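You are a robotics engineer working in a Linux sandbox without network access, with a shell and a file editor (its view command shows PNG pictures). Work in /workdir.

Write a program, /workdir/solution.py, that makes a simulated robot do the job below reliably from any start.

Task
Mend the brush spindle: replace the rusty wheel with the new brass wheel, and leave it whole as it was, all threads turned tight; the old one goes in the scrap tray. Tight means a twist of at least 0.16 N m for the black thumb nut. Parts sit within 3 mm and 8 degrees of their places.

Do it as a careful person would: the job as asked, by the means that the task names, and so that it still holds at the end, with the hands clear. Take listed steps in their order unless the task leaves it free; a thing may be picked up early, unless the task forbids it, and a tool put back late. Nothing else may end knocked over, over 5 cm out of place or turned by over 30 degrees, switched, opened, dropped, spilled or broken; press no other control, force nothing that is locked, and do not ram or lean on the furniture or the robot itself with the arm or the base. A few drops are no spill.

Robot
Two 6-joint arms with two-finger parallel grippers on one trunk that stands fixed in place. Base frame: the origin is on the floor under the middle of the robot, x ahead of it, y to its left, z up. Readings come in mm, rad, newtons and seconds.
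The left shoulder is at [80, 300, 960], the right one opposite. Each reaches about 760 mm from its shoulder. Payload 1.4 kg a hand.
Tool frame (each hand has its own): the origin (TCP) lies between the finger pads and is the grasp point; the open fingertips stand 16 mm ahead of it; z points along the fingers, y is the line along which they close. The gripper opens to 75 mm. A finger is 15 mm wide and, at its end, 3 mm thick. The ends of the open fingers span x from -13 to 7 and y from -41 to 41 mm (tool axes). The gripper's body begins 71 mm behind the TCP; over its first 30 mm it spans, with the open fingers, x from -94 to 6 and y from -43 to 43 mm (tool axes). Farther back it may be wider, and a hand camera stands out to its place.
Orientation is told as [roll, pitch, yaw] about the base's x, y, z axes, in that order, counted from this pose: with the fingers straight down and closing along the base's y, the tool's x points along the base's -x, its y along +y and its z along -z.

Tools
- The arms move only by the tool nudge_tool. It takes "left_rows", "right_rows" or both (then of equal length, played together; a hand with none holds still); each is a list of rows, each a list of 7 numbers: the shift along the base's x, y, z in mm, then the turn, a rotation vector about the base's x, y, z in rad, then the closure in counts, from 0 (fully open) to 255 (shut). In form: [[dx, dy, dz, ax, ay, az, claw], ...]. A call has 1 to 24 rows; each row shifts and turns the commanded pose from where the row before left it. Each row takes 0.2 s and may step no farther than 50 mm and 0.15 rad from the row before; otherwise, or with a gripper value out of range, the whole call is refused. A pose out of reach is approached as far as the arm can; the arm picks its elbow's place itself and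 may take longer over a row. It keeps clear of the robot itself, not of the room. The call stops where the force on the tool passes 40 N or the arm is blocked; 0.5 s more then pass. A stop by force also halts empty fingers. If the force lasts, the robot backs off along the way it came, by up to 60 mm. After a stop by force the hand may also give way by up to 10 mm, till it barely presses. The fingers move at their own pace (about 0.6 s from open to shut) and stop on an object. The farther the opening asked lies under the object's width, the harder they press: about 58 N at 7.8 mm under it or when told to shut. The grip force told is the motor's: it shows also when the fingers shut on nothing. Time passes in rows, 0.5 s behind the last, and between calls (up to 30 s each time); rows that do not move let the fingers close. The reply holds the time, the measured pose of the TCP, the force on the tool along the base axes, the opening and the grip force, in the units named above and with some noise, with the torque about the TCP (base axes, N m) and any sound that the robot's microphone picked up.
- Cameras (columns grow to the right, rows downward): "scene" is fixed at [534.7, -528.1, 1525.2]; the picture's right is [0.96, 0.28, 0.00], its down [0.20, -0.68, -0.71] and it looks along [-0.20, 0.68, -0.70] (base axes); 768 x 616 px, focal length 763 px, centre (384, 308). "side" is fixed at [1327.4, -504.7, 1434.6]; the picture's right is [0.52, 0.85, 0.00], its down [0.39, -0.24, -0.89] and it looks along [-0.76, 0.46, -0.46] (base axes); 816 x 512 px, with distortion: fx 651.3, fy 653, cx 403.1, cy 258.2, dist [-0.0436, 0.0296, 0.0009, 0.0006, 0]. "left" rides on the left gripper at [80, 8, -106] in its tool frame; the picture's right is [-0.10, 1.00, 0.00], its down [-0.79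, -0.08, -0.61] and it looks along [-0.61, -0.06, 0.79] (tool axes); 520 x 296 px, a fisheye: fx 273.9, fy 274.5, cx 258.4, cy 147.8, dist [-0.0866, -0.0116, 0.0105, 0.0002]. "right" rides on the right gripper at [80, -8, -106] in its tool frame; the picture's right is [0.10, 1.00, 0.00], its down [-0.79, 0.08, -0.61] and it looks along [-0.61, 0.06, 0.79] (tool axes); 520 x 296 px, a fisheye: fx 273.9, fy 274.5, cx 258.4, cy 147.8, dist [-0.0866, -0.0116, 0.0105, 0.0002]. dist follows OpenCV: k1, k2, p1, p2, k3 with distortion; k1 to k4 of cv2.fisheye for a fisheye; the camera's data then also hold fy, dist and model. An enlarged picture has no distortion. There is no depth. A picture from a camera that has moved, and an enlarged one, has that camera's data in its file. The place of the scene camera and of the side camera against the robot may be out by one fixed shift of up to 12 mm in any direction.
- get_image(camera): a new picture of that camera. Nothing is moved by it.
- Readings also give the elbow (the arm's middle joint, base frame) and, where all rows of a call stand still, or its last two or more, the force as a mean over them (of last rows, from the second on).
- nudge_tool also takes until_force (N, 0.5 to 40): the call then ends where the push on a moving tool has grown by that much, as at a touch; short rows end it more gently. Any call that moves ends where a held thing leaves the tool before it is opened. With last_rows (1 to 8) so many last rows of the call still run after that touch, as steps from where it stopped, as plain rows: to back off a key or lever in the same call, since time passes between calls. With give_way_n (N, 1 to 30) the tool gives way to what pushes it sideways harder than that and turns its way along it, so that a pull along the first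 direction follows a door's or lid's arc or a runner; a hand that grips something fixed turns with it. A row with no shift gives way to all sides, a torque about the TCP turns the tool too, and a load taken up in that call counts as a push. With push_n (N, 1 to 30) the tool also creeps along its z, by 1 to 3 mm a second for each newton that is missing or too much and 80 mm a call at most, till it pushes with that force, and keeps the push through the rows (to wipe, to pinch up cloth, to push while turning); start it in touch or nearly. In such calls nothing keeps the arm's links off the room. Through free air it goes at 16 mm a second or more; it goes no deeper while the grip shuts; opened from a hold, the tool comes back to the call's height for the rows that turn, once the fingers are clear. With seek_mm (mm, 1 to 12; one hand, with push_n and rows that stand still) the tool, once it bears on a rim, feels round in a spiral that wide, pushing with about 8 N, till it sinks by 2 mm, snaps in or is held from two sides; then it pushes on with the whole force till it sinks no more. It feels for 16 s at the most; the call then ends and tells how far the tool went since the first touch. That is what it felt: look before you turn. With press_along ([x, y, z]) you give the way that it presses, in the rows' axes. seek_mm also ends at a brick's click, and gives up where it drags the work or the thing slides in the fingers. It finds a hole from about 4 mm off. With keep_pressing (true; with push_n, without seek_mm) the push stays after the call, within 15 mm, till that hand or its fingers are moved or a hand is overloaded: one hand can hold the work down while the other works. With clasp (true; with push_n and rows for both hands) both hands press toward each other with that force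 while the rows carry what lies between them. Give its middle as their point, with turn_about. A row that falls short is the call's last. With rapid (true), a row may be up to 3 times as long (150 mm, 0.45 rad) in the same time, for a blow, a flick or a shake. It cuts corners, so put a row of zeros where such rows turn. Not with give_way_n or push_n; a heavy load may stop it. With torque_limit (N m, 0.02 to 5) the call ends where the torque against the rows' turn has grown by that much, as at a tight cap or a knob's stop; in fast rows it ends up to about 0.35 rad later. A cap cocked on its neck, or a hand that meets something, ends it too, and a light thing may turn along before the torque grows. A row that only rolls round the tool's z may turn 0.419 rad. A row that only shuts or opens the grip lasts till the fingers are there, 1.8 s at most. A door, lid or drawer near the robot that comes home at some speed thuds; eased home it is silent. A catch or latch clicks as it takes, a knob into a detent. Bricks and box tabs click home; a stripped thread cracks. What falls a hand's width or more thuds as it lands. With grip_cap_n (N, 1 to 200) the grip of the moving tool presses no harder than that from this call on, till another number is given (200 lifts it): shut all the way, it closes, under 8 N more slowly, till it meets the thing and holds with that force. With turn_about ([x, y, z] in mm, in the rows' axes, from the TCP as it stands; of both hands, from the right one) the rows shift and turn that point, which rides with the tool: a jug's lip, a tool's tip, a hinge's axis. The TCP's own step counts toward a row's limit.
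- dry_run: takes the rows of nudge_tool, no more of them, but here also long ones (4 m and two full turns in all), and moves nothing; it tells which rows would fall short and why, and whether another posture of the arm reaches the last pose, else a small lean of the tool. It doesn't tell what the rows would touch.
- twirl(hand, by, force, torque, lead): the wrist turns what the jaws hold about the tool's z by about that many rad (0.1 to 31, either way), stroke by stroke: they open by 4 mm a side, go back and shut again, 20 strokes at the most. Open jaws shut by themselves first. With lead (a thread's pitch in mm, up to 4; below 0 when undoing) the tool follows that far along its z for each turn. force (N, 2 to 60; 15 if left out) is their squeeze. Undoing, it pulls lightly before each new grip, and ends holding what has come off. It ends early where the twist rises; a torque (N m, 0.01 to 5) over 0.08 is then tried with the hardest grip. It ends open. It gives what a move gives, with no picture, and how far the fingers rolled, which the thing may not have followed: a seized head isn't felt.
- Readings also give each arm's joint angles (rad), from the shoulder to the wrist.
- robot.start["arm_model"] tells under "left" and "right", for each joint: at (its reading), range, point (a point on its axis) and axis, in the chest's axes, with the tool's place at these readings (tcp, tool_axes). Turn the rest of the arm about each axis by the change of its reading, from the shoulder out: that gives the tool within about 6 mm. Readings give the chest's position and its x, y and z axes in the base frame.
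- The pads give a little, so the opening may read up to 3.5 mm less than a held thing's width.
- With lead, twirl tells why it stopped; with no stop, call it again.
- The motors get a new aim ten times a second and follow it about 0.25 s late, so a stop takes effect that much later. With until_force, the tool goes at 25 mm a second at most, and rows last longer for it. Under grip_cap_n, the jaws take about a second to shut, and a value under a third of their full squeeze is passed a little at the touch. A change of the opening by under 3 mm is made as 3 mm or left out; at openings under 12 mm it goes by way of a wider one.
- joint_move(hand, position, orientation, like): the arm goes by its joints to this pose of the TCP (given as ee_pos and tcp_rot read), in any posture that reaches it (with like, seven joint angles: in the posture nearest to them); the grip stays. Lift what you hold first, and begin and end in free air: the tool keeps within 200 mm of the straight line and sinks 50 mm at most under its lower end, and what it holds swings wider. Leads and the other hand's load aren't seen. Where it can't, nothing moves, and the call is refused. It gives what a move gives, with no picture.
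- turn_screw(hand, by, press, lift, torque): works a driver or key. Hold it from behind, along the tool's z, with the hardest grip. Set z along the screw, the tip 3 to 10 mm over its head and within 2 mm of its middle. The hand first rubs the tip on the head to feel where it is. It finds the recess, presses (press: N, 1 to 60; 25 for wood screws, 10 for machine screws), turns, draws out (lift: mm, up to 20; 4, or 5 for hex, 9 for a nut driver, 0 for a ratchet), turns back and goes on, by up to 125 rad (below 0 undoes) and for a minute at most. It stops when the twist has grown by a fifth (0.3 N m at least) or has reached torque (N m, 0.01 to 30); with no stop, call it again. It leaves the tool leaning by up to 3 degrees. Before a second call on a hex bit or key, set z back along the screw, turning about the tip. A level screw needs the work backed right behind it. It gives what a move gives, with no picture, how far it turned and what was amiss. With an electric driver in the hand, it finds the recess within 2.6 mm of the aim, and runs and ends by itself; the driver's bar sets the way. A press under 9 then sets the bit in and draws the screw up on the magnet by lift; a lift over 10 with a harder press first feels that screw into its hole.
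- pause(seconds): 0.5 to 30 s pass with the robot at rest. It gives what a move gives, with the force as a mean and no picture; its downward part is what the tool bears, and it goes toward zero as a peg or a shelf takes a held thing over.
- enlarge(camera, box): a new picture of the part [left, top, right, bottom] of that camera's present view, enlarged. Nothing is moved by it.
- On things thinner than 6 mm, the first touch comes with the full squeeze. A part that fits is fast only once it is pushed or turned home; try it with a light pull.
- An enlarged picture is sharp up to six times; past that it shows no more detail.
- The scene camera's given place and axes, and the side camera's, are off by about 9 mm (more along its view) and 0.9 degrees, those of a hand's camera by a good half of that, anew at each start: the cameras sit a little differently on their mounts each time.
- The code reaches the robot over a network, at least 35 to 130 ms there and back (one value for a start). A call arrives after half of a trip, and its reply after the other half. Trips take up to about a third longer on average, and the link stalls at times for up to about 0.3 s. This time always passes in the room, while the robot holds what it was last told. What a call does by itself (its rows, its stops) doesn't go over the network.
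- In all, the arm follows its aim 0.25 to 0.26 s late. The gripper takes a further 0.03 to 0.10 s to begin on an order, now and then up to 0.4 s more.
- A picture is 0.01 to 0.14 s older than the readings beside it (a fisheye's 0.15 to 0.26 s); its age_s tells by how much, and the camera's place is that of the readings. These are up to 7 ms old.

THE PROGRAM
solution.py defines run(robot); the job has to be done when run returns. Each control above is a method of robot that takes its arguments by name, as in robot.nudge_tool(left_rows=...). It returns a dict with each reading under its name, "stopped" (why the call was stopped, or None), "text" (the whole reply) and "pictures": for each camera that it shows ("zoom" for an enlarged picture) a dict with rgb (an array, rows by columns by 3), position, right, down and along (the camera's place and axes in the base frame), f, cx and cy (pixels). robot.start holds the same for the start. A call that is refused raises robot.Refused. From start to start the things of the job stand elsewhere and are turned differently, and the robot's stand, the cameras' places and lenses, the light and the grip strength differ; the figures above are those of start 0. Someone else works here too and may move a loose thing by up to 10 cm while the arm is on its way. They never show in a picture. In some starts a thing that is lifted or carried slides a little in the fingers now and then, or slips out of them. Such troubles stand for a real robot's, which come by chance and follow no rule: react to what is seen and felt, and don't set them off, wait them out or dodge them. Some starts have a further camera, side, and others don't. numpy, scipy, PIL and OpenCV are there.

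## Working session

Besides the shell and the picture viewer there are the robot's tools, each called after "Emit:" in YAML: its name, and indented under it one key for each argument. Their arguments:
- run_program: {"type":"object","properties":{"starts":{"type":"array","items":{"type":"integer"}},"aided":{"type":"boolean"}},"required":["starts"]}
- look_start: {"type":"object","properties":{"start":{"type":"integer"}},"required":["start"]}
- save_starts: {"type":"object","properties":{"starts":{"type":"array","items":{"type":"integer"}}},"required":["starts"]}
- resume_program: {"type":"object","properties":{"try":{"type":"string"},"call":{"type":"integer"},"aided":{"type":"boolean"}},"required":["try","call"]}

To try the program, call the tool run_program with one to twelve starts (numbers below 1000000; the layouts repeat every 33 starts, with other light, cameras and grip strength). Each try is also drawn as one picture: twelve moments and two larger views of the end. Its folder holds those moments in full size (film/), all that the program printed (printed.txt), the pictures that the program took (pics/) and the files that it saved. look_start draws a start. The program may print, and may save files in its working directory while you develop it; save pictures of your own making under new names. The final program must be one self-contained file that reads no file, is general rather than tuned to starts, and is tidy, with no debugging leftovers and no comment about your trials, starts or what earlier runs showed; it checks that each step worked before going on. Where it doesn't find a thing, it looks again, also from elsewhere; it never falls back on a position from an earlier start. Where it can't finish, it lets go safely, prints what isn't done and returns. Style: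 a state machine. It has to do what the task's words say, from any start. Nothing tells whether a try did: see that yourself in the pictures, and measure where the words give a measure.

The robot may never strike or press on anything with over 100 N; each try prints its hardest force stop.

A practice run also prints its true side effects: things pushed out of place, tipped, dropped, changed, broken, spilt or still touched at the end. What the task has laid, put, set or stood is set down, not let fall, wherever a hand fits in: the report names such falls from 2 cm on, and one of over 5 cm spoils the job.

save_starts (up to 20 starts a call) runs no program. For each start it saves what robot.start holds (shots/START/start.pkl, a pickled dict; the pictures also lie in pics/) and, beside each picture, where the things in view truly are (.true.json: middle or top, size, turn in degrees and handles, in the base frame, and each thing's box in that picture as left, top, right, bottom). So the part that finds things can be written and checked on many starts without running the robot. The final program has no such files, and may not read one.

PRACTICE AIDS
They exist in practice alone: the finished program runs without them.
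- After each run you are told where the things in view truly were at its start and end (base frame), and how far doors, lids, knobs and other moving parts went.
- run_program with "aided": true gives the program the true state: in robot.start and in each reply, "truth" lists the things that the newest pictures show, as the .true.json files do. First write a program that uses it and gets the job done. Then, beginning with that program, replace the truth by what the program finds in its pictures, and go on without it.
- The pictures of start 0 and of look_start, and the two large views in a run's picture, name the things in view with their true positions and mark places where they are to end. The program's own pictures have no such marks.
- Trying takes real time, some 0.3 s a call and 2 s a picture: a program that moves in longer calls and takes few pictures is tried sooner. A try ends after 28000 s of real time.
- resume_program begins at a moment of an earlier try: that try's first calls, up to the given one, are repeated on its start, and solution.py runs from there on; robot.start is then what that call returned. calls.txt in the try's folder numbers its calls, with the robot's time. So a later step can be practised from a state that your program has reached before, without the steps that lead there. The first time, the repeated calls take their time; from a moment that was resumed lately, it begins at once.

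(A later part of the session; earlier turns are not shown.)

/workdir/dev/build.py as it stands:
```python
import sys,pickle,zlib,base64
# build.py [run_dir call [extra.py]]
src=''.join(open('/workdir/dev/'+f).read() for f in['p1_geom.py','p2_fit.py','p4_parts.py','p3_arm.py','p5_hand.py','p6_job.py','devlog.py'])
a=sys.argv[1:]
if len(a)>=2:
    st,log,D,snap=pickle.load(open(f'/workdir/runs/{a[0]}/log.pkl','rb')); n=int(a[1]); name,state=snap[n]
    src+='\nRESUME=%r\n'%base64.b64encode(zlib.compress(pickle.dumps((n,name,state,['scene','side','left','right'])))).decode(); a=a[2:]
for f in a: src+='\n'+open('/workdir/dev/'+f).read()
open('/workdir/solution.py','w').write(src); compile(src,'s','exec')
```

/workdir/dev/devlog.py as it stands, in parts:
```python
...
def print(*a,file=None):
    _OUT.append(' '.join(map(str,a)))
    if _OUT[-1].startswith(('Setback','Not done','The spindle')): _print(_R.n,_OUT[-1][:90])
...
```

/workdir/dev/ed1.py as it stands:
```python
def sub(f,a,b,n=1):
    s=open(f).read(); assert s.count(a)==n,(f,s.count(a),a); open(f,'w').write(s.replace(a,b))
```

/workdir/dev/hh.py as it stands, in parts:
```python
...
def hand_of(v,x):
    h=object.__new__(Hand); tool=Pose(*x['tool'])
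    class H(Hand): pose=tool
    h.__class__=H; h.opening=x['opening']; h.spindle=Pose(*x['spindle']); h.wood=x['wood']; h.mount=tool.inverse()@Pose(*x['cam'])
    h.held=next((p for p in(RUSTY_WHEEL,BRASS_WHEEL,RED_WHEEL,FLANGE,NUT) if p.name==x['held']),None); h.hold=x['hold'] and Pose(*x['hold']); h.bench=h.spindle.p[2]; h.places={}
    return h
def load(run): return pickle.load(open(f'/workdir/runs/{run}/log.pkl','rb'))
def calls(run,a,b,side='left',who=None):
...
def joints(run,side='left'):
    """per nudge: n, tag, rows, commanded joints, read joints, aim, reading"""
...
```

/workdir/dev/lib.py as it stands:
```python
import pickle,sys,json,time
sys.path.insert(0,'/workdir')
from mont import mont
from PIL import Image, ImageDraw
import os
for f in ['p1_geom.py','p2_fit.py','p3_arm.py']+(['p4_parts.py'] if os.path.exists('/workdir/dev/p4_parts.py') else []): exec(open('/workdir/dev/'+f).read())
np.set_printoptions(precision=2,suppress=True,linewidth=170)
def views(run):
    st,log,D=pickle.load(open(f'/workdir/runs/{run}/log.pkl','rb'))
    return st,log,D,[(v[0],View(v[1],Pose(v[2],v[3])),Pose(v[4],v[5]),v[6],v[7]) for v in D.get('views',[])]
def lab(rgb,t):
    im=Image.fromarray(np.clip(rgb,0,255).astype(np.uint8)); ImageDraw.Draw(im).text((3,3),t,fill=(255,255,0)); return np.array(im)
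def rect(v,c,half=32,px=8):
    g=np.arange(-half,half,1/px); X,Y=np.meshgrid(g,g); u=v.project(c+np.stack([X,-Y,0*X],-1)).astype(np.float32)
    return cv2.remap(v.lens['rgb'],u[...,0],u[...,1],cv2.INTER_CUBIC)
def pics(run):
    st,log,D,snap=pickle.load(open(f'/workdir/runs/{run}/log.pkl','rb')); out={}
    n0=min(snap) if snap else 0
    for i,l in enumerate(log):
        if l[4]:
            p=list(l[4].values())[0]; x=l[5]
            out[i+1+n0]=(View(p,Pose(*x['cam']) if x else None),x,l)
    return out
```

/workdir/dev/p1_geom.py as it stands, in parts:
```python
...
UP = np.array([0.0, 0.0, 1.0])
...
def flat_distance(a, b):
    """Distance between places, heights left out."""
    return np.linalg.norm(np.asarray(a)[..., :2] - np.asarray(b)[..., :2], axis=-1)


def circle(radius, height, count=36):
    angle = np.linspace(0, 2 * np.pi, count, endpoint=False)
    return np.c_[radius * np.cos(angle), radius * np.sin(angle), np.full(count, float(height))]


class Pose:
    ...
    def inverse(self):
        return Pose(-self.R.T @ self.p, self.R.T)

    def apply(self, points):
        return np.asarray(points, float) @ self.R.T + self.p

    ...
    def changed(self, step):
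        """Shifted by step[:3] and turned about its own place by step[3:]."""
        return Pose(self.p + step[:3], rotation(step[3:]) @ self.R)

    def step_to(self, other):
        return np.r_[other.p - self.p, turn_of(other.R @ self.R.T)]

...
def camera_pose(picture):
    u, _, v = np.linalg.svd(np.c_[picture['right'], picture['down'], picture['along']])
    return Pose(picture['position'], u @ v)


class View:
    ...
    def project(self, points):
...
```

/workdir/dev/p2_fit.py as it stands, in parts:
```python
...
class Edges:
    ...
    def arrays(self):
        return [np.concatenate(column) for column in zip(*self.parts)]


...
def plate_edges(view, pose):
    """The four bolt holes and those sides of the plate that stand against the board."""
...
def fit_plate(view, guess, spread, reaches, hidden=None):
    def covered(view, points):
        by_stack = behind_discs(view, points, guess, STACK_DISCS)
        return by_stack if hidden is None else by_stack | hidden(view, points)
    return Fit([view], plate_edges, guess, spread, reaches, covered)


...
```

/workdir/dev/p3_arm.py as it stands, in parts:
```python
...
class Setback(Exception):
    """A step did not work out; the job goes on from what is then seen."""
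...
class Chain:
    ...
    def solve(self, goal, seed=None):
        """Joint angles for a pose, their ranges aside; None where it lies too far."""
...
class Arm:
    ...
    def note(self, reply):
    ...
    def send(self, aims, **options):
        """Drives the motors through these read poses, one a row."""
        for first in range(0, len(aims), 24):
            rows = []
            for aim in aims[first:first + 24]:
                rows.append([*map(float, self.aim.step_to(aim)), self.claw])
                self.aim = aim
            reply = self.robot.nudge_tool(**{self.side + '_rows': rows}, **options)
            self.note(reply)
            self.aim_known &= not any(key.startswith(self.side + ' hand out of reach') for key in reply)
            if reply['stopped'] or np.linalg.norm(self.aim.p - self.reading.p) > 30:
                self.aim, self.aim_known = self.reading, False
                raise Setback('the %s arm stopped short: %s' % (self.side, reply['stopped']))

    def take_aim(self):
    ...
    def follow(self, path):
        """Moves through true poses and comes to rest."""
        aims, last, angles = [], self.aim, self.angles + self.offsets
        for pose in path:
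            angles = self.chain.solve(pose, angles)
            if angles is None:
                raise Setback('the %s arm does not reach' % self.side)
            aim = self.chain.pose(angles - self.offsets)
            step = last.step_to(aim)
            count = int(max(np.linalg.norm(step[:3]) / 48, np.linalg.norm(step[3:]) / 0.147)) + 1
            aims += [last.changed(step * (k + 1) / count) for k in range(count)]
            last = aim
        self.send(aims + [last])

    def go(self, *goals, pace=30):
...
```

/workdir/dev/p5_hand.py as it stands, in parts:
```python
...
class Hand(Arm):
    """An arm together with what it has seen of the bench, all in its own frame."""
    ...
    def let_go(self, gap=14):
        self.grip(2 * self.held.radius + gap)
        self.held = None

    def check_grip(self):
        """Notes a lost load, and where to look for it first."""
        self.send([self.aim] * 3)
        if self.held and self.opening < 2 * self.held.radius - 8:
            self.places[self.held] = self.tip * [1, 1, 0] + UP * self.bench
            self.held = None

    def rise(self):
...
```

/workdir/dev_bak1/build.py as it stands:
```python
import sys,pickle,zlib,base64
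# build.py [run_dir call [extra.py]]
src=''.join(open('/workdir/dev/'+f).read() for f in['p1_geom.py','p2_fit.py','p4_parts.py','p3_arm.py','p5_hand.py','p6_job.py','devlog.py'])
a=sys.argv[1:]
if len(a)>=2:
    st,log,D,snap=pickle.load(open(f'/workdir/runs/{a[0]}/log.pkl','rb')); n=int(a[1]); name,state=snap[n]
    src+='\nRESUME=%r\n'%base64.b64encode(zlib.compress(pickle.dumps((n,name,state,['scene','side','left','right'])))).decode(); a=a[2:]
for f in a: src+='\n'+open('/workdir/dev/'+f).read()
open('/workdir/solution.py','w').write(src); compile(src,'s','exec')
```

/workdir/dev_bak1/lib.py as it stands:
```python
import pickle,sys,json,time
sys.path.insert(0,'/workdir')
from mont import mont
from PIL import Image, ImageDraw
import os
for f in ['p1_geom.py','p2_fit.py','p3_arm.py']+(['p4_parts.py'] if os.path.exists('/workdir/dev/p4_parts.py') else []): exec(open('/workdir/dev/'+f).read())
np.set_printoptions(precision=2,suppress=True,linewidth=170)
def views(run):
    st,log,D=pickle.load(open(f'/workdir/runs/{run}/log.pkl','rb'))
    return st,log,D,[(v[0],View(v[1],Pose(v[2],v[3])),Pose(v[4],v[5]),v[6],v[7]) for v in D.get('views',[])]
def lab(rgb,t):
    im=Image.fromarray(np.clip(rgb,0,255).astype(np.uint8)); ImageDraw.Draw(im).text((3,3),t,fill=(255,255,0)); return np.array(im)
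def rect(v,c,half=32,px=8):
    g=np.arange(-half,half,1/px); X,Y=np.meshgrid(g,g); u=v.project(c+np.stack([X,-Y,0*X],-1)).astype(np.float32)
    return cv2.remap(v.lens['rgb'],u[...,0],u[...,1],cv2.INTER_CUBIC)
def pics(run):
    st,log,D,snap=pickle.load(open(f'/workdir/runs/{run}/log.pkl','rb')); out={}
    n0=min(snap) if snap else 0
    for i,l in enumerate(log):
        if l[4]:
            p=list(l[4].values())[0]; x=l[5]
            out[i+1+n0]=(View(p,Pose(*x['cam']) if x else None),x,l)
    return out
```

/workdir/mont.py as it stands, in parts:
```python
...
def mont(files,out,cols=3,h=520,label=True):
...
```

```bash
cd /workdir/dev; cut -c1-170 ../runs/016_start22/trace.txt | grep -v "^   [0-9]* track" | tail -62; python3 - <<'E' | cut -c1-210
exec(open('hh.py').read())
calls('016_start22',288,330,who='rusty')
E
```

```text
== 0 t=0 survey ['rusty', 'red', 'flange', 'nut'] None []
   27 learnt [534.56 262.4  750.56] [-0.01  0.    0.31  4.4   0.35  2.26] [-3.84 -6.06  8.98] [ 0.23 -0.29]
== 37 t=34 unscrew ['rusty', 'red', 'flange', 'nut'] None [([552.0, 262.0, 860.0], -45.0, 0)]
Setback: the spindle is not where it was
== 40 t=38 recover ['rusty', 'red', 'flange', 'nut'] None [([552.0, 262.0, 860.0], -45.0, 0)]
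== 48 t=46 unscrew ['rusty', 'red', 'flange', 'nut'] None [([552.0, 262.0, 860.0], -45.0, 0)]
   63 stroke 101.69 0.0 [ -0.86  -0.52 107.84]
   74 stroke 102.5 -0.03 [  0.37   0.29 105.07]
   83 stroke 103.32 -0.06 [  0.12   0.91 108.56]
   98 stroke 104.01 -0.06 [  0.23  -0.15 108.96]
   106 stroke 104.72 -0.08 [  0.04   2.13 109.94]
   114 stroke 105.49 -0.05 [  1.07   2.01 109.73]
   122 stroke 106.33 -0.02 [  0.76   1.98 110.26]
   129 stroke 107.06 -0.03 [  0.4    1.76 111.84]
   142 stroke 107.76 -0.02 [  0.84   1.39 117.7 ]
   155 stroke 108.45 -0.04 [  0.3    0.17 112.76]
   165 stroke 109.18 -0.03 [ -0.14   1.64 114.16]
   167 pull 4.51 -0.41 -0.54
== 168 t=248 lift_off ['rusty', 'red', 'flange', 'nut'] nut [([551.0, 261.0, 872.0], 107.0, 0)]
   170 hold nut 48 21 [-0.03 -0.53  0.91] 0.13
== 171 t=250 park ['rusty', 'red', 'flange'] nut [([550.0, 261.0, 896.0], 107.0, 0)]
   178 hold nut 48 17 [-0.17  0.03  0.09] 0.7
   197 put nut 0.41 [0.81 0.47 0.48]
== 199 t=273 take_off ['rusty', 'red', 'flange'] None [([551.0, 261.0, 845.0], -42.0, 0)]
   203 on shaft flange 4.0 1.0
== 215 t=290 lift_off ['rusty', 'red', 'flange'] flange [([551.0, 262.0, 845.0], -43.0, 0)]
   217 hold flange 29 32 [-2.01  0.17  0.01] 0.71
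== 218 t=293 park ['rusty', 'red'] flange [([548.0, 262.0, 888.0], -43.0, 1)]
   226 hold flange 35 33 [-0.57 -0.08 -0.03] 0.42
   244 put flange 0.33 [0.67 0.35 0.38]
== 246 t=316 take_off ['rusty', 'red'] None [([552.0, 262.0, 832.0], -45.0, 0)]
   250 on shaft red wheel 4.0 1.0
== 261 t=332 lift_off ['rusty', 'red'] red wheel [([551.0, 261.0, 832.0], -45.0, 0)]
   263 hold red wheel 48 29 [-1.65  0.06 -0.26] 0.22
== 264 t=335 park ['rusty'] red wheel [([549.0, 261.0, 889.0], -46.0, 0)]
   272 hold red wheel 48 29 [-1.48 -0.36  0.98] 0.32
   291 put red wheel 0.8 [0.09 0.16 0.93]
== 293 t=358 take_off ['rusty'] None [([552.0, 262.0, 818.0], -45.0, 0)]
   297 on shaft rusty wheel 4.0 0.98
== 307 t=374 lift_off ['rusty'] rusty wheel [([551.0, 262.0, 818.0], -46.0, 0)]
   !! stopped 308 stopped in row 7 (left hand): the held thing left the tool; the commanded pose is now the measured one
Setback: the left arm stopped short: stopped in row 7 (left hand): the held thing left the tool; the commanded pose is now the measured one
== 308 t=377 recover [] rusty wheel [([551.0, 262.0, 818.0], -48.0, 0)]
Setback: the left arm stopped short: None
== 310 t=380 recover [] None [([535.0, 264.0, 818.0], -43.0, 0)]
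Setback: the left arm stopped short: None
== 315 t=387 recover [] None [([528.0, 265.0, 818.0], -42.0, 0)]
Setback: the left arm stopped short: None
== 317 t=390 recover [] None [([554.0, 263.0, 826.0], -42.0, 0)]
Setback: the left arm stopped short: None
== 322 t=396 recover [] None [([545.0, 263.0, 818.0], -42.0, 0)]
Setback: the left arm stopped short: None
== 324 t=399 recover [] None [([571.0, 261.0, 818.0], -42.0, 0)]
   !! stopped 325 stopped in row 3 (left hand): the force on the tool passed its limit at 40 N (the readings are from after the stop); the commanded pose is now the measu
Setback: the left arm stopped short: stopped in row 3 (left hand): the force on the tool passed its limit at 40 N (the readings are from after the stop); the commanded po
== 325 t=400 recover [] None [([571.0, 261.0, 818.0], -42.0, 0)]
   !! stopped 327 stopped in row 9 (left hand): the force on the tool passed its limit at 40 N (the readings are from after the stop); the commanded pose is now the measu
Setback: the left arm stopped short: stopped in row 9 (left hand): the force on the tool passed its limit at 40 N (the readings are from after the stop); the commanded po
Setback: the left arm stopped short: None
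   !! stopped 330 stopped in row 3 (left hand): the force on the tool passed its limit at 40 N (the readings are from after the stop); the commanded pose is now the measu
Setback: the left arm stopped short: stopped in row 3 (left hand): the force on the tool passed its limit at 40 N (the readings are from after the stop); the commanded po
Not done: lay the rusty wheel in the scrap tray, mount the brass wheel, mount the red wheel, mount the flange, mount the nut, tighten the nut
288 1 [-0.02 -0.48 -3.   -0.    0.    0.  ] -> [530.6, 415.1, 772.3] [  1. -20.  11.] F [0.3, 0.4, 3.8] op 54.0  [([552.0, 262.0, 818.0], -45.0, 0)]
289 1 [ 0.  0. -3. -0.  0.  0.] -> [530.2, 415.6, 771.8] [  1. -20.  11.] F [-6.1, -1.0, 4.8] op 54.0  [([552.0, 262.0, 818.0], -45.0, 0)]
290 dry_run every row is in reach
291 1 [0.  0.  6.1 0.  0.  0. ] -> [529.9, 416.0, 772.7] [  1. -20.  11.] F [-2.2, -0.8, 0.3] op 54.0  [([552.0, 262.0, 818.0], -45.0, 0)]
292 1 [0. 0. 0. 0. 0. 0.] -> [530.1, 415.6, 772.6] [  1. -20.  11.] F [-2.6, -0.4, -0.2] op 69.9  [([552.0, 262.0, 818.0], -45.0, 0)]
293 6 [ 0.45  0.17 44.82  0.01 -0.01 -0.01] -> [527.7, 414.6, 806.4] [  1. -19.  11.] F [0.4, 0.4, -0.5] op 69.9  [([552.0, 262.0, 818.0], -45.0, 0)]
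294 1 [0. 0. 0. 0. 0. 0.] -> [527.7, 414.6, 806.5] [  1. -19.  11.] F [0.4, 0.1, -0.8] op 69.9  [([552.0, 262.0, 818.0], -45.0, 0)]
295 12 [ -2.73  -1.08 100.21   0.     0.01   0.  ] -> [526.8, 415.0, 907.8] [  1. -19.  11.] F [2.7, 0.3, 0.0] op 69.9  [([552.0, 262.0, 818.0], -45.0, 0)]
296 7 [  24.32 -153.27    0.97   -0.01   -0.     -0.32] -> [550.5, 262.5, 917.2] [  1. -20.  -7.] F [-0.5, -0.1, -0.5] op 69.9  [([552.0, 262.0, 818.0], -45.0, 0)]
297 enlarge 
298 8 [  0.23   0.21 -64.34  -0.     0.     0.  ] -> [551.6, 261.5, 854.1] [  1. -20.  -7.] F [0.2, 0.7, 0.4] op 69.9  [([552.0, 262.0, 818.0], -45.0, 0)]
299 1 [ 0.08 -0.08 -3.   -0.    0.01  0.  ] -> [551.2, 260.9, 849.1] [  1. -20.  -7.] F [-7.0, 0.8, -0.4] op 69.9  [([552.0, 262.0, 818.0], -45.0, 0)]
300 1 [ 0.35  0.28 -3.   -0.    0.    0.  ] -> [552.5, 261.1, 848.6] [  1. -20.  -7.] F [-0.6, -0.4, 0.0] op 69.9  [([552.0, 262.0, 818.0], -45.0, 0)]
301 1 [-0.44  0.18 -3.   -0.    0.   -0.  ] -> [552.8, 261.7, 845.3] [  1. -20.  -7.] F [-0.8, -0.8, 1.3] op 69.9  [([552.0, 262.0, 818.0], -45.0, 0)]
302 1 [-0.61 -0.17 -3.   -0.    0.   -0.  ] -> [550.8, 261.3, 839.1] [  1. -19.  -7.] F [1.2, -0.9, 1.0] op 69.9  [([552.0, 262.0, 818.0], -45.0, 0)]
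303 1 [ 0.62  0.05 -2.37 -0.   -0.   -0.  ] -> [552.1, 261.2, 838.5] [  0. -19.  -7.] F [-0.7, 0.0, 0.9] op 69.9  [([552.0, 262.0, 818.0], -45.0, 0)]
304 1 [-0.16  0.15 -2.03  0.   -0.   -0.  ] -> [551.7, 260.0, 835.4] [  0. -20.  -7.] F [5.3, -1.5, -0.6] op 69.9  [([552.0, 262.0, 818.0], -45.0, 0)]
305 1 [ 0.08  0.82 -1.5   0.   -0.    0.  ] -> [551.9, 261.4, 833.7] [  0. -19.  -7.] F [1.3, 0.2, -0.7] op 69.9  [([552.0, 262.0, 818.0], -45.0, 0)]
306 1 [0. 0. 0. 0. 0. 0.] -> [551.5, 261.7, 832.2] [  1. -19.  -7.] F [4.2, 0.1, -0.4] op 54.3  [([551.0, 262.0, 818.0], -46.0, 0)]
307 2 [0. 0. 0. 0. 0. 0.] -> [551.5, 262.2, 831.7] [  1. -19.  -7.] F [1.0, -0.2, 0.0] op 54.0  [([551.0, 262.0, 818.0], -46.0, 0)]
308 15 [-0.17 -1.25 81.24  0.01 -0.    0.  ] -> [549.7, 261.0, 862.4] [  1. -19.  -7.] F [-5.0, 0.0, 0.2] op 12.2 stopped in row 7 (left hand): the held thing left the tool; the commanded pose is now the measur
309 3 [0. 0. 0. 0. 0. 0.] -> [549.8, 262.8, 862.8] [  1. -19.  -7.] F [-0.4, -0.7, -1.1] op 12.2  [([551.0, 262.0, 818.0], -48.0, 0)]
310 9 [-0.16  1.82 52.4  -0.   -0.    0.  ] -> [534.9, 265.0, 865.9] [  0. -13.  -7.] F [-2.3, 0.5, -17.3] op 12.2  [([535.0, 264.0, 818.0], -43.0, 0)]
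311 3 [0. 0. 0. 0. 0. 0.] -> [534.9, 265.0, 865.9] [  0. -13.  -7.] F [-1.2, -0.2, -15.7] op 12.2  [([535.0, 264.0, 818.0], -43.0, 0)]
312 8 [-0.25  0.02 46.99 -0.   -0.    0.  ] -> [541.5, 265.1, 902.2] [  0. -12.  -7.] F [-10.4, 0.2, -21.1] op 12.2  [([541.0, 264.0, 854.0], -43.0, 1)]
313 joint_move 
314 dry_run every row is in reach
315 6 [-6.52 -0.4  -1.66  0.01  0.09 -0.  ] -> [529.0, 264.7, 864.5] [-0. -5. -7.] F [-2.5, 0.5, -18.4] op 12.2  [([528.0, 265.0, 818.0], -42.0, 0)]
316 3 [0. 0. 0. 0. 0. 0.] -> [529.0, 264.7, 864.5] [-0. -5. -7.] F [-4.6, 0.2, -16.8] op 12.2  [([528.0, 265.0, 818.0], -42.0, 0)]
317 8 [-0.32  0.02 45.68 -0.   -0.    0.  ] -> [564.1, 262.2, 886.4] [  0. -12.  -7.] F [-7.0, 0.3, -22.1] op 12.2  [([554.0, 263.0, 826.0], -42.0, 0)]
318 3 [0. 0. 0. 0. 0. 0.] -> [562.1, 262.0, 883.7] [  0. -11.  -7.] F [-7.0, 0.2, -21.4] op 12.2  [([558.0, 262.0, 830.0], -42.0, 1)]
319 6 [-2.85 -0.13 26.74 -0.   -0.04 -0.  ] -> [555.4, 262.4, 895.3] [  0. -10.  -7.] F [5.8, -0.2, -20.0] op 12.2  [([551.0, 263.0, 839.0], -42.0, 1)]
320 joint_move 
321 dry_run every row is in reach
322 6 [-9.95  1.7  -0.93  0.    0.05  0.  ] -> [551.4, 263.7, 869.7] [-0. -8. -7.] F [5.6, -0.4, -11.6] op 12.2  [([545.0, 263.0, 818.0], -42.0, 0)]
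323 3 [0. 0. 0. 0. 0. 0.] -> [551.2, 263.4, 869.3] [-0. -8. -7.] F [2.3, -0.1, -11.5] op 12.2  [([545.0, 263.0, 818.0], -42.0, 0)]
324 7 [-1.09 -0.23 42.34 -0.   -0.05 -0.  ] -> [597.8, 258.7, 904.4] [  0. -20.  -7.] F [-16.7, 1.9, -21.1] op 12.2  [([571.0, 261.0, 818.0], -42.0, 0)]
325 3 [0. 0. 0. 0. 0. 0.] -> [576.3, 260.6, 871.4] [  0. -13.  -7.] F [7.8, 0.4, 0.2] op 12.2 stopped in row 3 (left hand): the force on the tool passed its limit at 40 N (the readings are from after the stop);
326 3 [0. 0. 0. 0. 0. 0.] -> [575.1, 260.4, 863.1] [  0. -12.  -7.] F [5.3, -1.3, -1.2] op 12.2  [([571.0, 261.0, 818.0], -42.0, 0)]
327 9 [-2.24 -0.12 42.15 -0.   -0.03  0.  ] -> [593.8, 260.7, 891.7] [  0. -18.  -7.] F [2.1, -0.1, -0.5] op 12.2 stopped in row 9 (left hand): the force on the tool passed its limit at 40 N (the readings are f
328 3 [0. 0. 0. 0. 0. 0.] -> [585.5, 261.2, 873.8] [  0. -15.  -7.] F [7.7, 0.0, -1.2] op 12.2  [([571.0, 261.0, 818.0], -42.0, 0)]
329 7 [-9.29  0.57 22.59  0.    0.01 -0.  ] -> [584.2, 260.2, 875.0] [  0. -15.  -7.] F [-8.3, 0.8, -11.6] op 12.2  [([571.0, 261.0, 818.0], -42.0, 0)]
330 5 [-0.97  0.08 39.3  -0.   -0.05 -0.  ] -> [582.5, 260.2, 875.0] [  0. -15.  -7.] F [1.4, 1.1, 2.3] op 12.2 stopped in row 3 (left hand): the force on the tool passed its limit at 40 N (the readings are fro
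```

View /workdir/runs/016_start22/film.png

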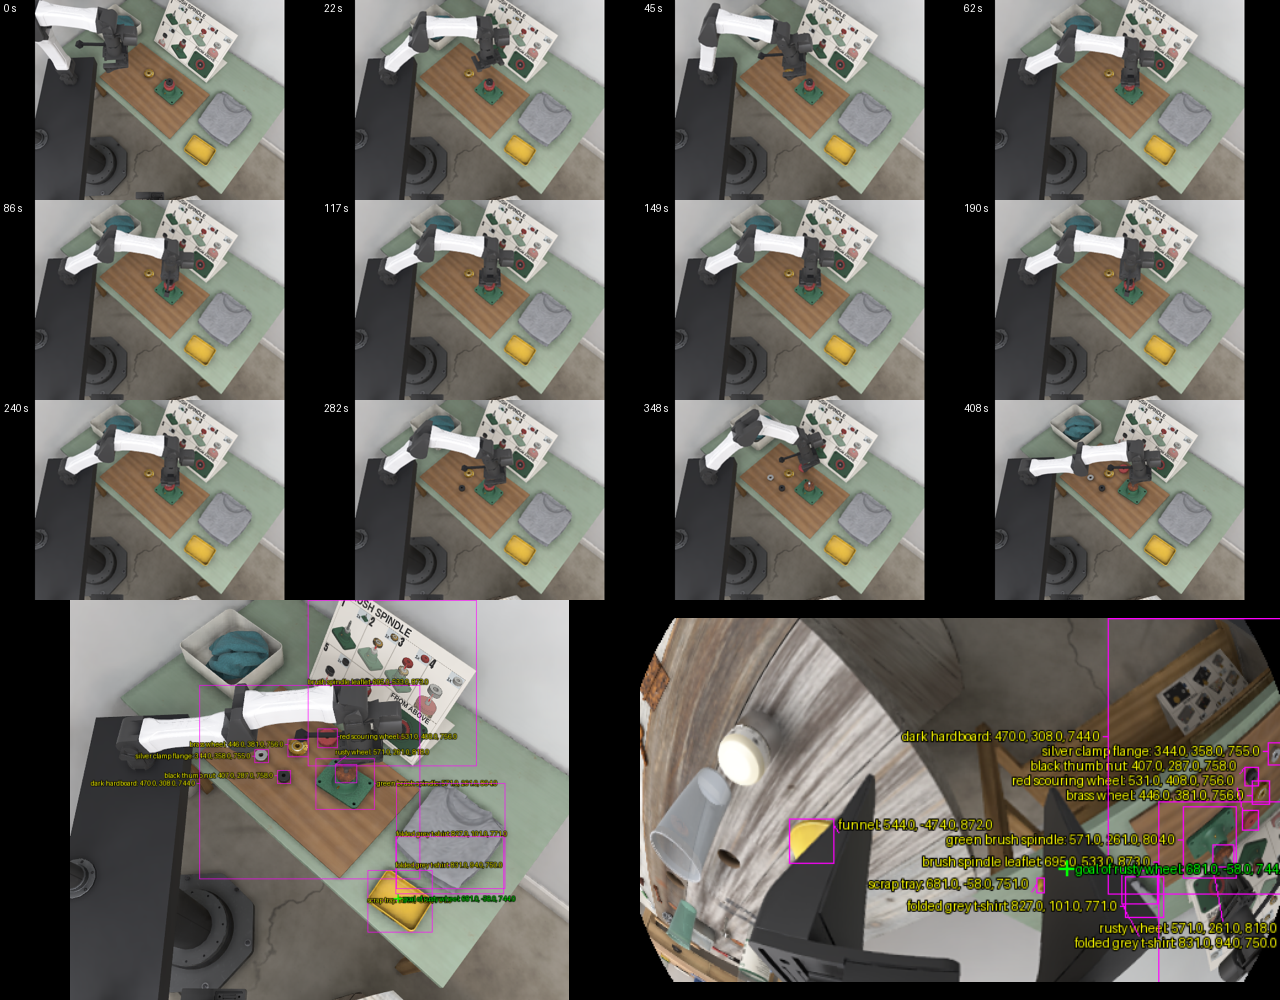

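```bash
cd /workdir/dev; grep -h -B3 -A3 "not where" ../runs/016_start22/trace.txt ../runs/016_start12/trace.txt | cut -c1-150; grep -A22 "stopped 464" ../runs/016_start13/trace.txt | cut -c1-150; python3 - <<'E' | cut -c1-210
exec(open('hh.py').read())
ims=[]
for run,n in(('016_start22',40),('016_start12',610)):
    v,x,l=pics(run)[n]; h=hand_of(v,x)
    for sp,re in(([3,3,2,.01,.01,.03],(4,2,1,.7)),([6,6,4,.01,.01,.06],(8,4,2,1,.7)),([6,6,4,.01,.01,.06],(12,6,3,1.5,.7))):
        f=fit_plate(v,h.spindle,sp,re,h.hidden); print(run,re,f.count,round(f.share,2),h.spindle.step_to(f.pose))
    im=v.lens['rgb'].copy()
    for p in v.project(h.spindle.apply(plate_edges(v,h.spindle).arrays()[0])): cv2.circle(im,(int(p[0]),int(p[1])),1,(255,0,0),-1)
    ims.append(im)
mont(ims,'/tmp/m.png',2,520)
E
```

```text
   27 learnt [534.56 262.4  750.56] [-0.01  0.    0.31  4.4   0.35  2.26] [-3.84 -6.06  8.98] [ 0.23 -0.29]
== 37 t=34 unscrew ['rusty', 'red', 'flange', 'nut'] None [([552.0, 262.0, 860.0], -45.0, 0)]
   40 track 10 0.11 [ 0.61  0.58 -0.21] [2.25 2.24 1.88]
Setback: the spindle is not where it was
== 40 t=38 recover ['rusty', 'red', 'flange', 'nut'] None [([552.0, 262.0, 860.0], -45.0, 0)]
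   48 track 71 1.0 [ 1.08 -0.13 -0.07] [0.16 0.09 0.29]
== 48 t=46 unscrew ['rusty', 'red', 'flange', 'nut'] None [([552.0, 262.0, 860.0], -45.0, 0)]
--
   607 hold flange 32 31 [ 0.29 -0.18 -0.36] 0.45
== 607 t=591 mount ['brass', 'red'] flange [([518.0, 135.0, 788.0], -63.0, 1)]
   610 track 0 0.0 [0. 0. 0.] [3. 3. 2.]
Setback: the spindle is not where it was
== 610 t=596 recover ['brass', 'red'] flange [([366.0, 159.0, 885.0], -44.0, 3)]
== 615 t=600 mount ['brass', 'red'] flange [([288.0, 195.0, 943.0], -44.0, 1)]
   617 track 62 1.0 [ 0.68 -0.06  0.21] [0.42 0.36 0.41]
   !! stopped 464 stopped in row 5 (left hand): the held thing left the tool; the commanded pose is now the measured one
Setback: the left arm stopped short: stopped in row 5 (left hand): the held thing left the tool; the commanded pose is now the measured one
== 464 t=522 recover [] brass wheel [([405.0, 292.0, 756.0], 3.0, 0)]
   473 track 67 1.0 [-0.17  0.29  1.35] [0.17 0.09 0.29]
   473 on shaft brass wheel 50.0 0.0
== 477 t=534 fetch [] None [([405.0, 292.0, 756.0], 3.0, 0)]
   501 touch brass wheel 1.74 [-3.99 -0.87 -0.12]
   513 touch brass wheel 1.96 [-0.64 -0.07 -0.09]
   517 hold brass wheel 43 48 [ 0.44  0.13 -1.42] 1.53
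== 517 t=568 mount [] brass wheel [([400.0, 293.0, 794.0], 3.0, 1)]
   520 track 75 1.0 [ 0.37 -0.03  0.31] [0.16 0.07 0.28]
   521 hold brass wheel 39 48 [ 0.11 -0.07 -0.16] 0.11
   533 over [ 0.59 -0.23  1.05]
   555 down brass wheel -1.2 [ 0.48 -0.27  0.77] 1.17
   558 track 79 1.0 [-0.01  0.34  0.33] [0.15 0.07 0.25]
   558 on shaft brass wheel 4.0 0.69
== 558 t=604 fetch ['brass'] None [([336.0, 261.0, 756.0], -35.0, 0)]
   582 touch red wheel 2.62 [-4.64 -1.11 -0.19]
   594 touch red wheel 2.81 [ 0.51  0.22 -0.12]
   598 hold red wheel 47 35 [ 0.56 -0.   -0.76] 1.18
== 598 t=638 mount ['brass'] red wheel [([332.0, 262.0, 797.0], -35.0, 1)]
   601 track 71 1.0 [-0.1  -0.57 -0.49] [0.17 0.08 0.29]
   602 hold red wheel 46 34 [-0.4   0.18  0.36] 0.3
016_start22 (4, 2, 1, 0.7) 10 0.11 [ 0.61  0.58 -0.21 -0.   -0.   -0.  ]
016_start22 (8, 4, 2, 1, 0.7) 72 0.96 [ 5.18 -0.64  4.19 -0.   -0.01 -0.  ]
016_start22 (12, 6, 3, 1.5, 0.7) 72 0.96 [ 5.18 -0.64  4.19 -0.   -0.01 -0.  ]
016_start12 (4, 2, 1, 0.7) 0 0.0 [ 0.  0.  0. -0. -0.  0.]
016_start12 (8, 4, 2, 1, 0.7) 18 0.29 [ 3.41  3.33 -0.11 -0.    0.   -0.  ]
016_start12 (12, 6, 3, 1.5, 0.7) 18 0.29 [ 3.41  3.33 -0.11 -0.    0.   -0.  ]
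```

View /tmp/m.png

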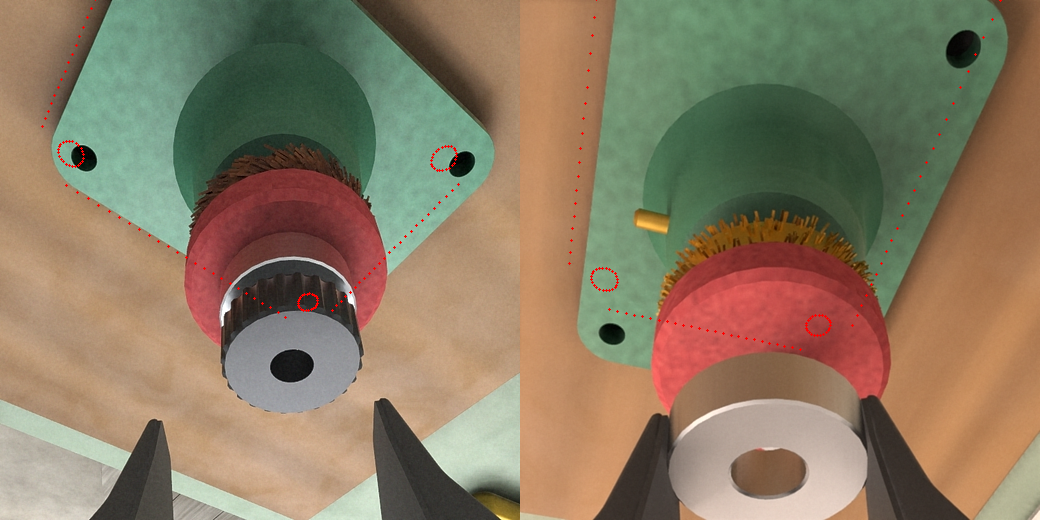

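```bash
cd /workdir/dev; grep "track" ../runs/016_start22/trace.txt | cut -c1-60 | head -18; python3 - <<'E' | cut -c1-210
exec(open('hh.py').read())
calls('016_start12',604,630,who='silver')
J=joints('016_start12')
for n,tag,rows,qc,q,aim,rd in J:
    if 604<=n<=618: print(n,np.degrees(q).round(1),np.degrees(q-qc).round(2))
E
```

```text
   40 track 10 0.11 [ 0.61  0.58 -0.21] [2.25 2.24 1.88]
   48 track 71 1.0 [ 1.08 -0.13 -0.07] [0.16 0.09 0.29]
   51 track 89 1.0 [ 0.05 -0.82  0.4 ] [0.08 0.11 0.2 ]
   67 track 90 1.0 [-1.07  0.61 -0.43] [0.08 0.11 0.17]
   78 track 91 1.0 [ 0.14 -0.56  0.22] [0.09 0.11 0.16]
   87 track 90 1.0 [-0.24 -0.25 -0.29] [0.08 0.11 0.17]
   102 track 90 1.0 [ 0.65 -1.12  0.55] [0.08 0.11 0.17]
   110 track 89 1.0 [-0.63  0.35 -0.68] [0.09 0.11 0.17]
   118 track 89 1.0 [-0.11 -0.3   0.42] [0.09 0.11 0.17]
   126 track 90 1.0 [ 0.14  0.13 -0.47] [0.08 0.12 0.17]
   133 track 90 1.0 [ 0.35 -0.68  0.63] [0.08 0.12 0.17]
   146 track 89 1.0 [-0.38  0.6  -0.74] [0.08 0.11 0.18]
   159 track 90 1.0 [ 0.18 -0.44  0.32] [0.08 0.11 0.17]
   168 track 91 1.0 [-0.07  0.28  0.3 ] [0.08 0.11 0.17]
   171 track 90 1.0 [0.58 0.82 0.42] [0.08 0.11 0.19]
   203 track 71 1.0 [-0.18 -1.27 -0.7 ] [0.16 0.09 0.29]
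   218 track 71 1.0 [ 0.17 -0.2   0.93] [0.17 0.1  0.29]
   250 track 71 1.0 [-0.12 -0.29 -0.83] [0.17 0.09 0.3 ]
604 1 [0. 0. 0. 0. 0. 0.] -> [525.2, 138.2, 763.1] [  0. -10. -47.] F [-0.8, 0.2, 1.5] op 34.8  [([524.0, 133.0, 755.0], -63.0, 0)]
605 2 [0. 0. 0. 0. 0. 0.] -> [525.2, 138.2, 763.1] [  0. -10. -47.] F [-0.4, 1.3, 0.7] op 34.5  [([524.0, 133.0, 755.0], -63.0, 0)]
606 7 [-2.43  0.3  46.56 -0.01  0.    0.  ] -> [520.1, 139.7, 796.9] [ -0. -10. -47.] F [-1.6, 1.3, -3.4] op 34.5  [([518.0, 135.0, 788.0], -63.0, 1)]
607 enlarge 
608 12 [ -4.16   1.16 100.46   0.     0.01   0.  ] -> [516.8, 141.8, 896.7] [ -1.  -9. -47.] F [2.5, -0.6, -0.2] op 34.5  [([514.0, 136.0, 886.0], -63.0, 2)]
609 7 [-146.46   24.3     2.97    0.03   -0.03    0.32] -> [369.1, 165.6, 897.0] [  2.  -8. -29.] F [-2.0, 1.8, -3.1] op 34.5  [([364.0, 160.0, 884.0], -44.0, 3)]
610 enlarge 
611 3 [0. 0. 0. 0. 0. 0.] -> [371.7, 164.6, 899.3] [  2.  -9. -29.] F [-2.2, 1.0, -2.6] op 34.5  [([371.0, 156.0, 890.0], -44.0, 1)]
612 3 [-3.23  1.06 -1.78  0.01  0.02 -0.  ] -> [368.5, 166.2, 902.3] [  1.  -8. -29.] F [0.2, -0.7, -1.7] op 34.5  [([368.0, 157.0, 893.0], -44.0, 2)]
613 dry_run every row is in reach
614 6 [-82.3   37.98  45.56  -0.    -0.01   0.  ] -> [288.4, 204.5, 951.3] [  1.  -9. -29.] F [1.7, -0.4, -0.8] op 34.5  [([288.0, 195.0, 943.0], -44.0, 1)]
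615 enlarge 
616 6 [ 85.03 -38.11 -44.32  -0.    -0.01   0.  ] -> [368.9, 167.5, 906.8] [  1.  -9. -29.] F [-0.8, 0.4, -1.4] op 34.5  [([369.0, 158.0, 898.0], -44.0, 1)]
617 enlarge 
618 enlarge 
619 1 [ 3.68 -1.89 -3.    0.   -0.01  0.  ] -> [374.1, 165.3, 904.5] [  1. -10. -29.] F [-2.0, 1.1, -1.2] op 34.5  [([374.0, 156.0, 896.0], -44.0, 0)]
620 1 [ 0.54 -0.58 -3.    0.   -0.    0.  ] -> [375.5, 164.4, 902.6] [  2. -10. -29.] F [-1.0, 0.1, -0.3] op 34.5  [([375.0, 155.0, 894.0], -44.0, 0)]
621 1 [-0.3  -0.02 -3.    0.   -0.    0.  ] -> [375.9, 163.5, 899.7] [  2. -10. -29.] F [2.8, 0.2, 0.1] op 34.5  [([376.0, 156.0, 891.0], -44.0, 0)]
622 1 [-0.55  0.58 -3.    0.   -0.   -0.  ] -> [375.3, 164.0, 896.7] [  2. -10. -29.] F [0.9, -1.3, 0.3] op 34.5  [([375.0, 156.0, 888.0], -44.0, 0)]
623 1 [-0.21  0.28 -3.    0.   -0.   -0.  ] -> [374.2, 164.7, 892.2] [  2. -10. -29.] F [1.5, 0.4, 1.1] op 34.5  [([374.0, 157.0, 884.0], -44.0, 0)]
624 1 [ 0.42 -0.12 -3.   -0.    0.   -0.  ] -> [375.5, 164.5, 891.0] [  2. -10. -29.] F [0.4, 0.0, 0.2] op 34.5  [([375.0, 156.0, 883.0], -44.0, 0)]
625 1 [-0.38 -0.01 -3.    0.    0.   -0.  ] -> [374.6, 165.6, 887.8] [  2. -10. -29.] F [0.2, 0.3, -0.4] op 34.5  [([374.0, 157.0, 880.0], -44.0, 0)]
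626 1 [ 0.14 -0.68 -3.    0.    0.    0.  ] -> [375.0, 164.9, 885.6] [  2. -10. -29.] F [0.2, -0.1, -0.2] op 34.5  [([375.0, 156.0, 878.0], -44.0, 0)]
627 1 [-0.11 -0.25 -3.   -0.    0.    0.  ] -> [374.2, 165.0, 883.1] [  2. -10. -29.] F [0.1, 0.3, -1.0] op 34.5  [([374.0, 157.0, 875.0], -44.0, 0)]
628 1 [ 0.36 -0.29 -3.    0.    0.    0.  ] -> [375.0, 164.5, 879.6] [  2. -10. -29.] F [1.8, 0.8, -0.3] op 34.5  [([375.0, 156.0, 871.0], -44.0, 0)]
629 1 [-0.15  0.03 -1.67 -0.   -0.   -0.  ] -> [374.9, 164.0, 877.3] [  2. -10. -29.] F [-0.3, 0.4, -1.2] op 34.5  [([375.0, 156.0, 869.0], -44.0, 0)]
630 1 [-0.1   0.35 -1.5  -0.   -0.   -0.  ] -> [374.7, 164.3, 876.2] [  2. -10. -29.] F [0.5, -0.2, -0.4] op 34.5  [([375.0, 156.0, 868.0], -44.0, 0)]
604 [ 19.9  61.6  60.1  49.   85.2 -27.2] [-0.1  -1.35  1.54 -0.27 -0.47  0.07]
605 [ 19.9  61.6  60.1  49.   85.2 -27.2] [-0.1  -1.35  1.54 -0.27 -0.47  0.07]
606 [ 19.9  58.2  58.7  54.5  85.1 -27.2] [ 0.02 -0.26  2.4  -1.4  -0.05  0.07]
608 [ 19.8  56.6  39.1  76.8  85.2 -27.2] [-0.09 -1.66  5.18 -2.63  0.01 -0.05]
609 [ 24.6  18.5 101.3  52.1  90.9  -4.8] [ 0.02  0.89  1.54 -0.68 -0.19 -0.12]
611 [ 24.5  18.4 100.7  52.1  90.9  -4.8] [-0.03  0.88  1.   -0.64 -0.24 -0.16]
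612 [ 24.4  17.9 100.8  53.1  90.7  -4.8] [-0.12 -0.16  1.25 -0.67 -0.2  -0.01]
614 [ 24.   -4.  114.1  60.7  90.7  -5.2] [-0.45 -0.38  0.57 -0.2  -0.33 -0.47]
616 [ 24.2  16.7 101.2  52.8  90.7  -4.9] [-0.26 -0.68  1.16  0.2  -0.41 -0.19]
```

```bash
cd /workdir/dev; python3 - <<'E' | cut -c1-210
exec(open('hh.py').read())
for s in (12,22,13,1):
  st,log,D,snap=load('016_start%d'%s)
  class R: start=st
  H={side:Hand(R,side) for side in('left','right')}; out=[]
  for i,l in enumerate(log):
    if l[4] and l[2]['camera'] in H:
        h=H[l[2]['camera']]; p=list(l[4].values())[0]
        d=(h.reading@h.told_mount).step_to(camera_pose(p)); out.append((round(float(np.linalg.norm(d[:3])),1),i+1,round(float(np.degrees(np.linalg.norm(d[3:]))),2)))
        if i+1==610 and s==12: print({k:v for k,v in l[3].items() if k not in('truth','text')},{k:v for k,v in p.items() if k!='rgb'}, log[i-1][3]['t'])
    for side,h in H.items():
      if side+'_ee_pos' in l[3]: h.note(l[3])
  print(s,np.percentile([o[0] for o in out],[50,80,90]),sorted(out)[::-1][:12])
E
```

```text
{'stopped': None, '2.79 times; it has an f, cx and cy of its own': ''} {'position': array([289.7, 215.4, 990.7]), 'right': array([0.57, 0.82, 0.04]), 'down': array([ 0.56, -0.42,  0.71]), 'along': array([ 0.6 ,
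12 [0.7  1.   1.31] [(3.1, 342, 0.09), (3.1, 341, 0.09), (2.2, 106, 0.26), (2.1, 348, 0.06), (2.0, 351, 0.05), (1.8, 338, 0.14), (1.8, 337, 0.12), (1.7, 383, 0.1), (1.7, 379, 0.08), (1.7, 358, 0.04), (1.4, 131,
22 [0.5  0.76 1.  ] [(1.6, 40, 0.18), (1.1, 102, 0.2), (1.0, 172, 0.13), (1.0, 171, 0.13), (1.0, 170, 0.13), (1.0, 21, 0.16), (0.9, 133, 0.07), (0.8, 45, 0.07), (0.8, 12, 0.05), (0.8, 11, 0.05), (0.7, 272, 0.1)
13 [0.8 1.2 1.3] [(2.5, 349, 0.1), (2.5, 348, 0.1), (2.0, 138, 0.06), (1.8, 40, 0.09), (1.6, 358, 0.07), (1.6, 128, 0.14), (1.5, 355, 0.1), (1.4, 624, 0.17), (1.4, 385, 0.02), (1.4, 94, 0.06), (1.4, 78, 0.1), (
1 [0.6 0.8 0.9] [(2.5, 332, 0.15), (2.5, 331, 0.15), (1.8, 370, 0.11), (1.6, 338, 0.1), (1.3, 341, 0.08), (1.3, 328, 0.1), (1.3, 147, 0.13), (1.2, 348, 0.07), (1.2, 327, 0.09), (1.0, 374, 0.11), (0.9, 719, 0.13
```

```bash
cd /workdir/dev; python3 - <<'E' | cut -c1-210
exec(open('hh.py').read())
for s in (12,22):
  st,log,D,snap=load('016_start%d'%s)
  class R: start=st
  H={side:Hand(R,side) for side in('left','right')}; last=None
  for i,l in enumerate(log):
    if l[4] and l[2]['camera'] in H:
        h=H[l[2]['camera']]; p=list(l[4].values())[0]
        tool=camera_pose(p)@h.told_mount.inverse()
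        d=h.reading.step_to(tool)
        nxt=next(m for m in log[i+1:]+[None] if m is None or m[0]=='nudge_tool')
        still=nxt and h.side+'_rows' in nxt[2] and abs(np.array(nxt[2][h.side+'_rows'])[:,:6]).max()<1e-6
        if still or i+1 in(40,341,342,106): print(s,i+1,l[0],h.side,'pic-last',d[:3],np.degrees(d[3:]),'next-last',np.array(nxt[3][h.side+'_ee_pos'])-h.reading.p if still else '', p.get('age_s'))
    for side,h in H.items():
      if side+'_ee_pos' in l[3]: h.note(l[3])
E
```

```text
12 2 get_image left pic-last [0.   0.02 0.  ] [-0.    0.    0.01] next-last [0.  0.1 0. ] 0.214
12 3 enlarge left pic-last [0.   0.02 0.  ] [-0.    0.    0.01] next-last [0.  0.1 0. ] 0.207
12 39 get_image left pic-last [ 0.47 -0.63  0.04] [0.02 0.13 0.01] next-last [ 0.1 -0.4  0. ] 0.184
12 40 enlarge left pic-last [ 0.47 -0.63  0.04] [0.02 0.13 0.01] next-last [ 0.1 -0.4  0. ] 0.201
12 41 enlarge left pic-last [ 0.47 -0.63  0.04] [0.02 0.13 0.01] next-last [ 0.1 -0.4  0. ] 0.194
12 42 enlarge left pic-last [ 0.47 -0.63  0.04] [0.02 0.13 0.01] next-last [ 0.1 -0.4  0. ] 0.206
12 106 enlarge left pic-last [-0.41 -1.75  0.12] [ 0.16  0.04 -0.2 ] next-last  0.207
12 341 enlarge right pic-last [-3.01 -0.27  0.65] [ 0.08 -0.04  0.01] next-last  0.253
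12 342 enlarge right pic-last [-3.01 -0.27  0.65] [ 0.08 -0.04  0.01] next-last  0.229
12 354 get_image right pic-last [-0.44  0.4   0.21] [-0.06  0.02 -0.03] next-last [-0.4  0.2 -0.7] 0.234
12 379 enlarge right pic-last [-1.44  0.69  0.23] [-0.02  0.02 -0.07] next-last [ 0.   0.1 -0.2] 0.242
12 420 enlarge left pic-last [ 0.17 -0.47 -0.12] [-0.03  0.16 -0.04] next-last [0.  0.1 0. ] 0.191
12 465 enlarge left pic-last [ 0.22 -0.74  0.03] [ 0.04  0.13 -0.01] next-last [-1.1  0.4 -0.1] 0.195
12 511 enlarge left pic-last [ 0.5  -0.12  0.06] [-0.04  0.13 -0.06] next-last [-0.2  0.3  1.8] 0.207
12 537 enlarge left pic-last [ 0.13 -0.38  0.19] [ 0.02  0.15 -0.06] next-last [ 0.2 -0.2 -0.1] 0.208
12 578 enlarge left pic-last [ 0.28 -0.34  0.14] [-0.06  0.16 -0.1 ] next-last [0.1 0.  2.3] 0.195
12 603 enlarge left pic-last [ 0.18 -0.62 -0.12] [ 0.06  0.12 -0.07] next-last [0.5 0.  0.1] 0.189
12 610 enlarge left pic-last [ 0.53 -0.43  0.32] [-0.1   0.1  -0.02] next-last [ 2.6 -1.   2.3] 0.202
12 646 enlarge left pic-last [ 0.02 -0.43 -0.01] [-0.07  0.19 -0.07] next-last [ 0.1  0.2 -0.1] 0.202
12 671 enlarge left pic-last [ 0.06 -0.2   0.12] [-0.08  0.13 -0.03] next-last [ 0.4  0.1 -0.4] 0.201
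22 2 get_image left pic-last [ 0.    0.04 -0.  ] [ 0.   -0.    0.02] next-last [0. 0. 0.] 0.237
22 3 enlarge left pic-last [ 0.    0.04 -0.  ] [ 0.   -0.    0.02] next-last [0. 0. 0.] 0.214
22 37 get_image left pic-last [-0.11 -0.55 -0.22] [0.01 0.   0.05] next-last [ 0.5 -0.1  0. ] 0.21
22 40 enlarge left pic-last [ 1.15 -0.11  1.17] [ 0.06 -0.17  0.01] next-last [1.1 0.2 1.6] 0.235
22 45 enlarge left pic-last [-0.54 -0.43 -0.05] [-0.04 -0.03  0.05] next-last [ 0.   0.  -0.1] 0.215
22 48 enlarge left pic-last [-0.59 -0.33  0.13] [ 0.    0.05 -0.03] next-last [0. 0. 0.] 0.232
22 126 enlarge left pic-last [ 0.4   0.09 -0.02] [ 0.05  0.07 -0.02] next-last [-0.1  0.1 -0.3] 0.233
```

```bash
cd /workdir/dev; python3 - <<'E'
exec(open('/workdir/dev/ed1.py').read())
sub('p3_arm.py',"""            self.aim_known &= not any(key.startswith(self.side + ' hand out of reach') for key in reply)
            if reply['stopped'] or np.linalg.norm(self.aim.p - self.reading.p) > 30:
                self.aim, self.aim_known = self.reading, False
                raise Setback('the %s arm stopped short: %s' % (self.side, reply['stopped']))
""","""            cut_short = any(key.startswith(self.side + ' hand out of reach') for key in reply)
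            behind = np.linalg.norm(self.aim.p - self.reading.p) > 30
            self.aim_known &= not (cut_short or reply['stopped'])
            if reply['stopped'] or (cut_short and behind):
                self.aim = self.reading
            if reply['stopped'] or behind:
                raise Setback('the %s arm stopped short: %s' % (self.side, reply['stopped'] or 'it is held up'))
""")
sub('p3_arm.py','''        """Moves through true poses and comes to rest."""
        aims, last, angles = [], self.aim, self.angles + self.offsets
        for pose in path:
            angles = self.chain.solve(pose, angles)
            if angles is None:
                raise Setback('the %s arm does not reach' % self.side)
            aim = self.chain.pose(angles - self.offsets)
            step = last.step_to(aim)
            count = int(max(np.linalg.norm(step[:3]) / 48, np.linalg.norm(step[3:]) / 0.147)) + 1
            aims += [last.changed(step * (k + 1) / count) for k in range(count)]
            last = aim
        self.send(aims + [last])
''','''        """Moves through true poses, easy on the shoulder and the elbow, and comes to rest."""
        aims, last, angles = [], self.aim, self.angles + self.offsets
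        for pose in path:
            before, angles = angles, self.chain.solve(pose, angles)
            if angles is None:
                raise Setback('the %s arm does not reach' % self.side)
            aim = self.chain.pose(angles - self.offsets)
            step = last.step_to(aim)
            count = int(max(np.linalg.norm(step[:3]) / 48, np.linalg.norm(step[3:]) / 0.147,
                            abs(angles - before)[:3].max() / 0.13)) + 1
            aims += [last.changed(step * (k + 1) / count) for k in range(count)]
            last = aim
        self.send(aims + [last] * (3 if flat_distance(last.p, self.aim.p) > 50 else 1))
''')
sub('p5_hand.py','''        """Notes a lost load, and where to look for it first."""
        self.send([self.aim] * 3)
        if self.held and self.opening < 2 * self.held.radius - 8:
            self.places[self.held] = self.tip * [1, 1, 0] + UP * self.bench
            self.held = None
''','''        """Eases off what holds the hand up. Where the load is lost, opens and notes where to look first."""
        if np.linalg.norm(self.aim.p - self.reading.p) > 18:
            self.follow([self.pose])
        self.send([self.aim] * 3)
        if self.held and self.opening < 2 * self.held.radius - 8:
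            self.places[self.held] = self.tip * [1, 1, 0] + UP * self.bench
            self.let_go()
''')
E
python3 build.py
```

```text
(no output)
```

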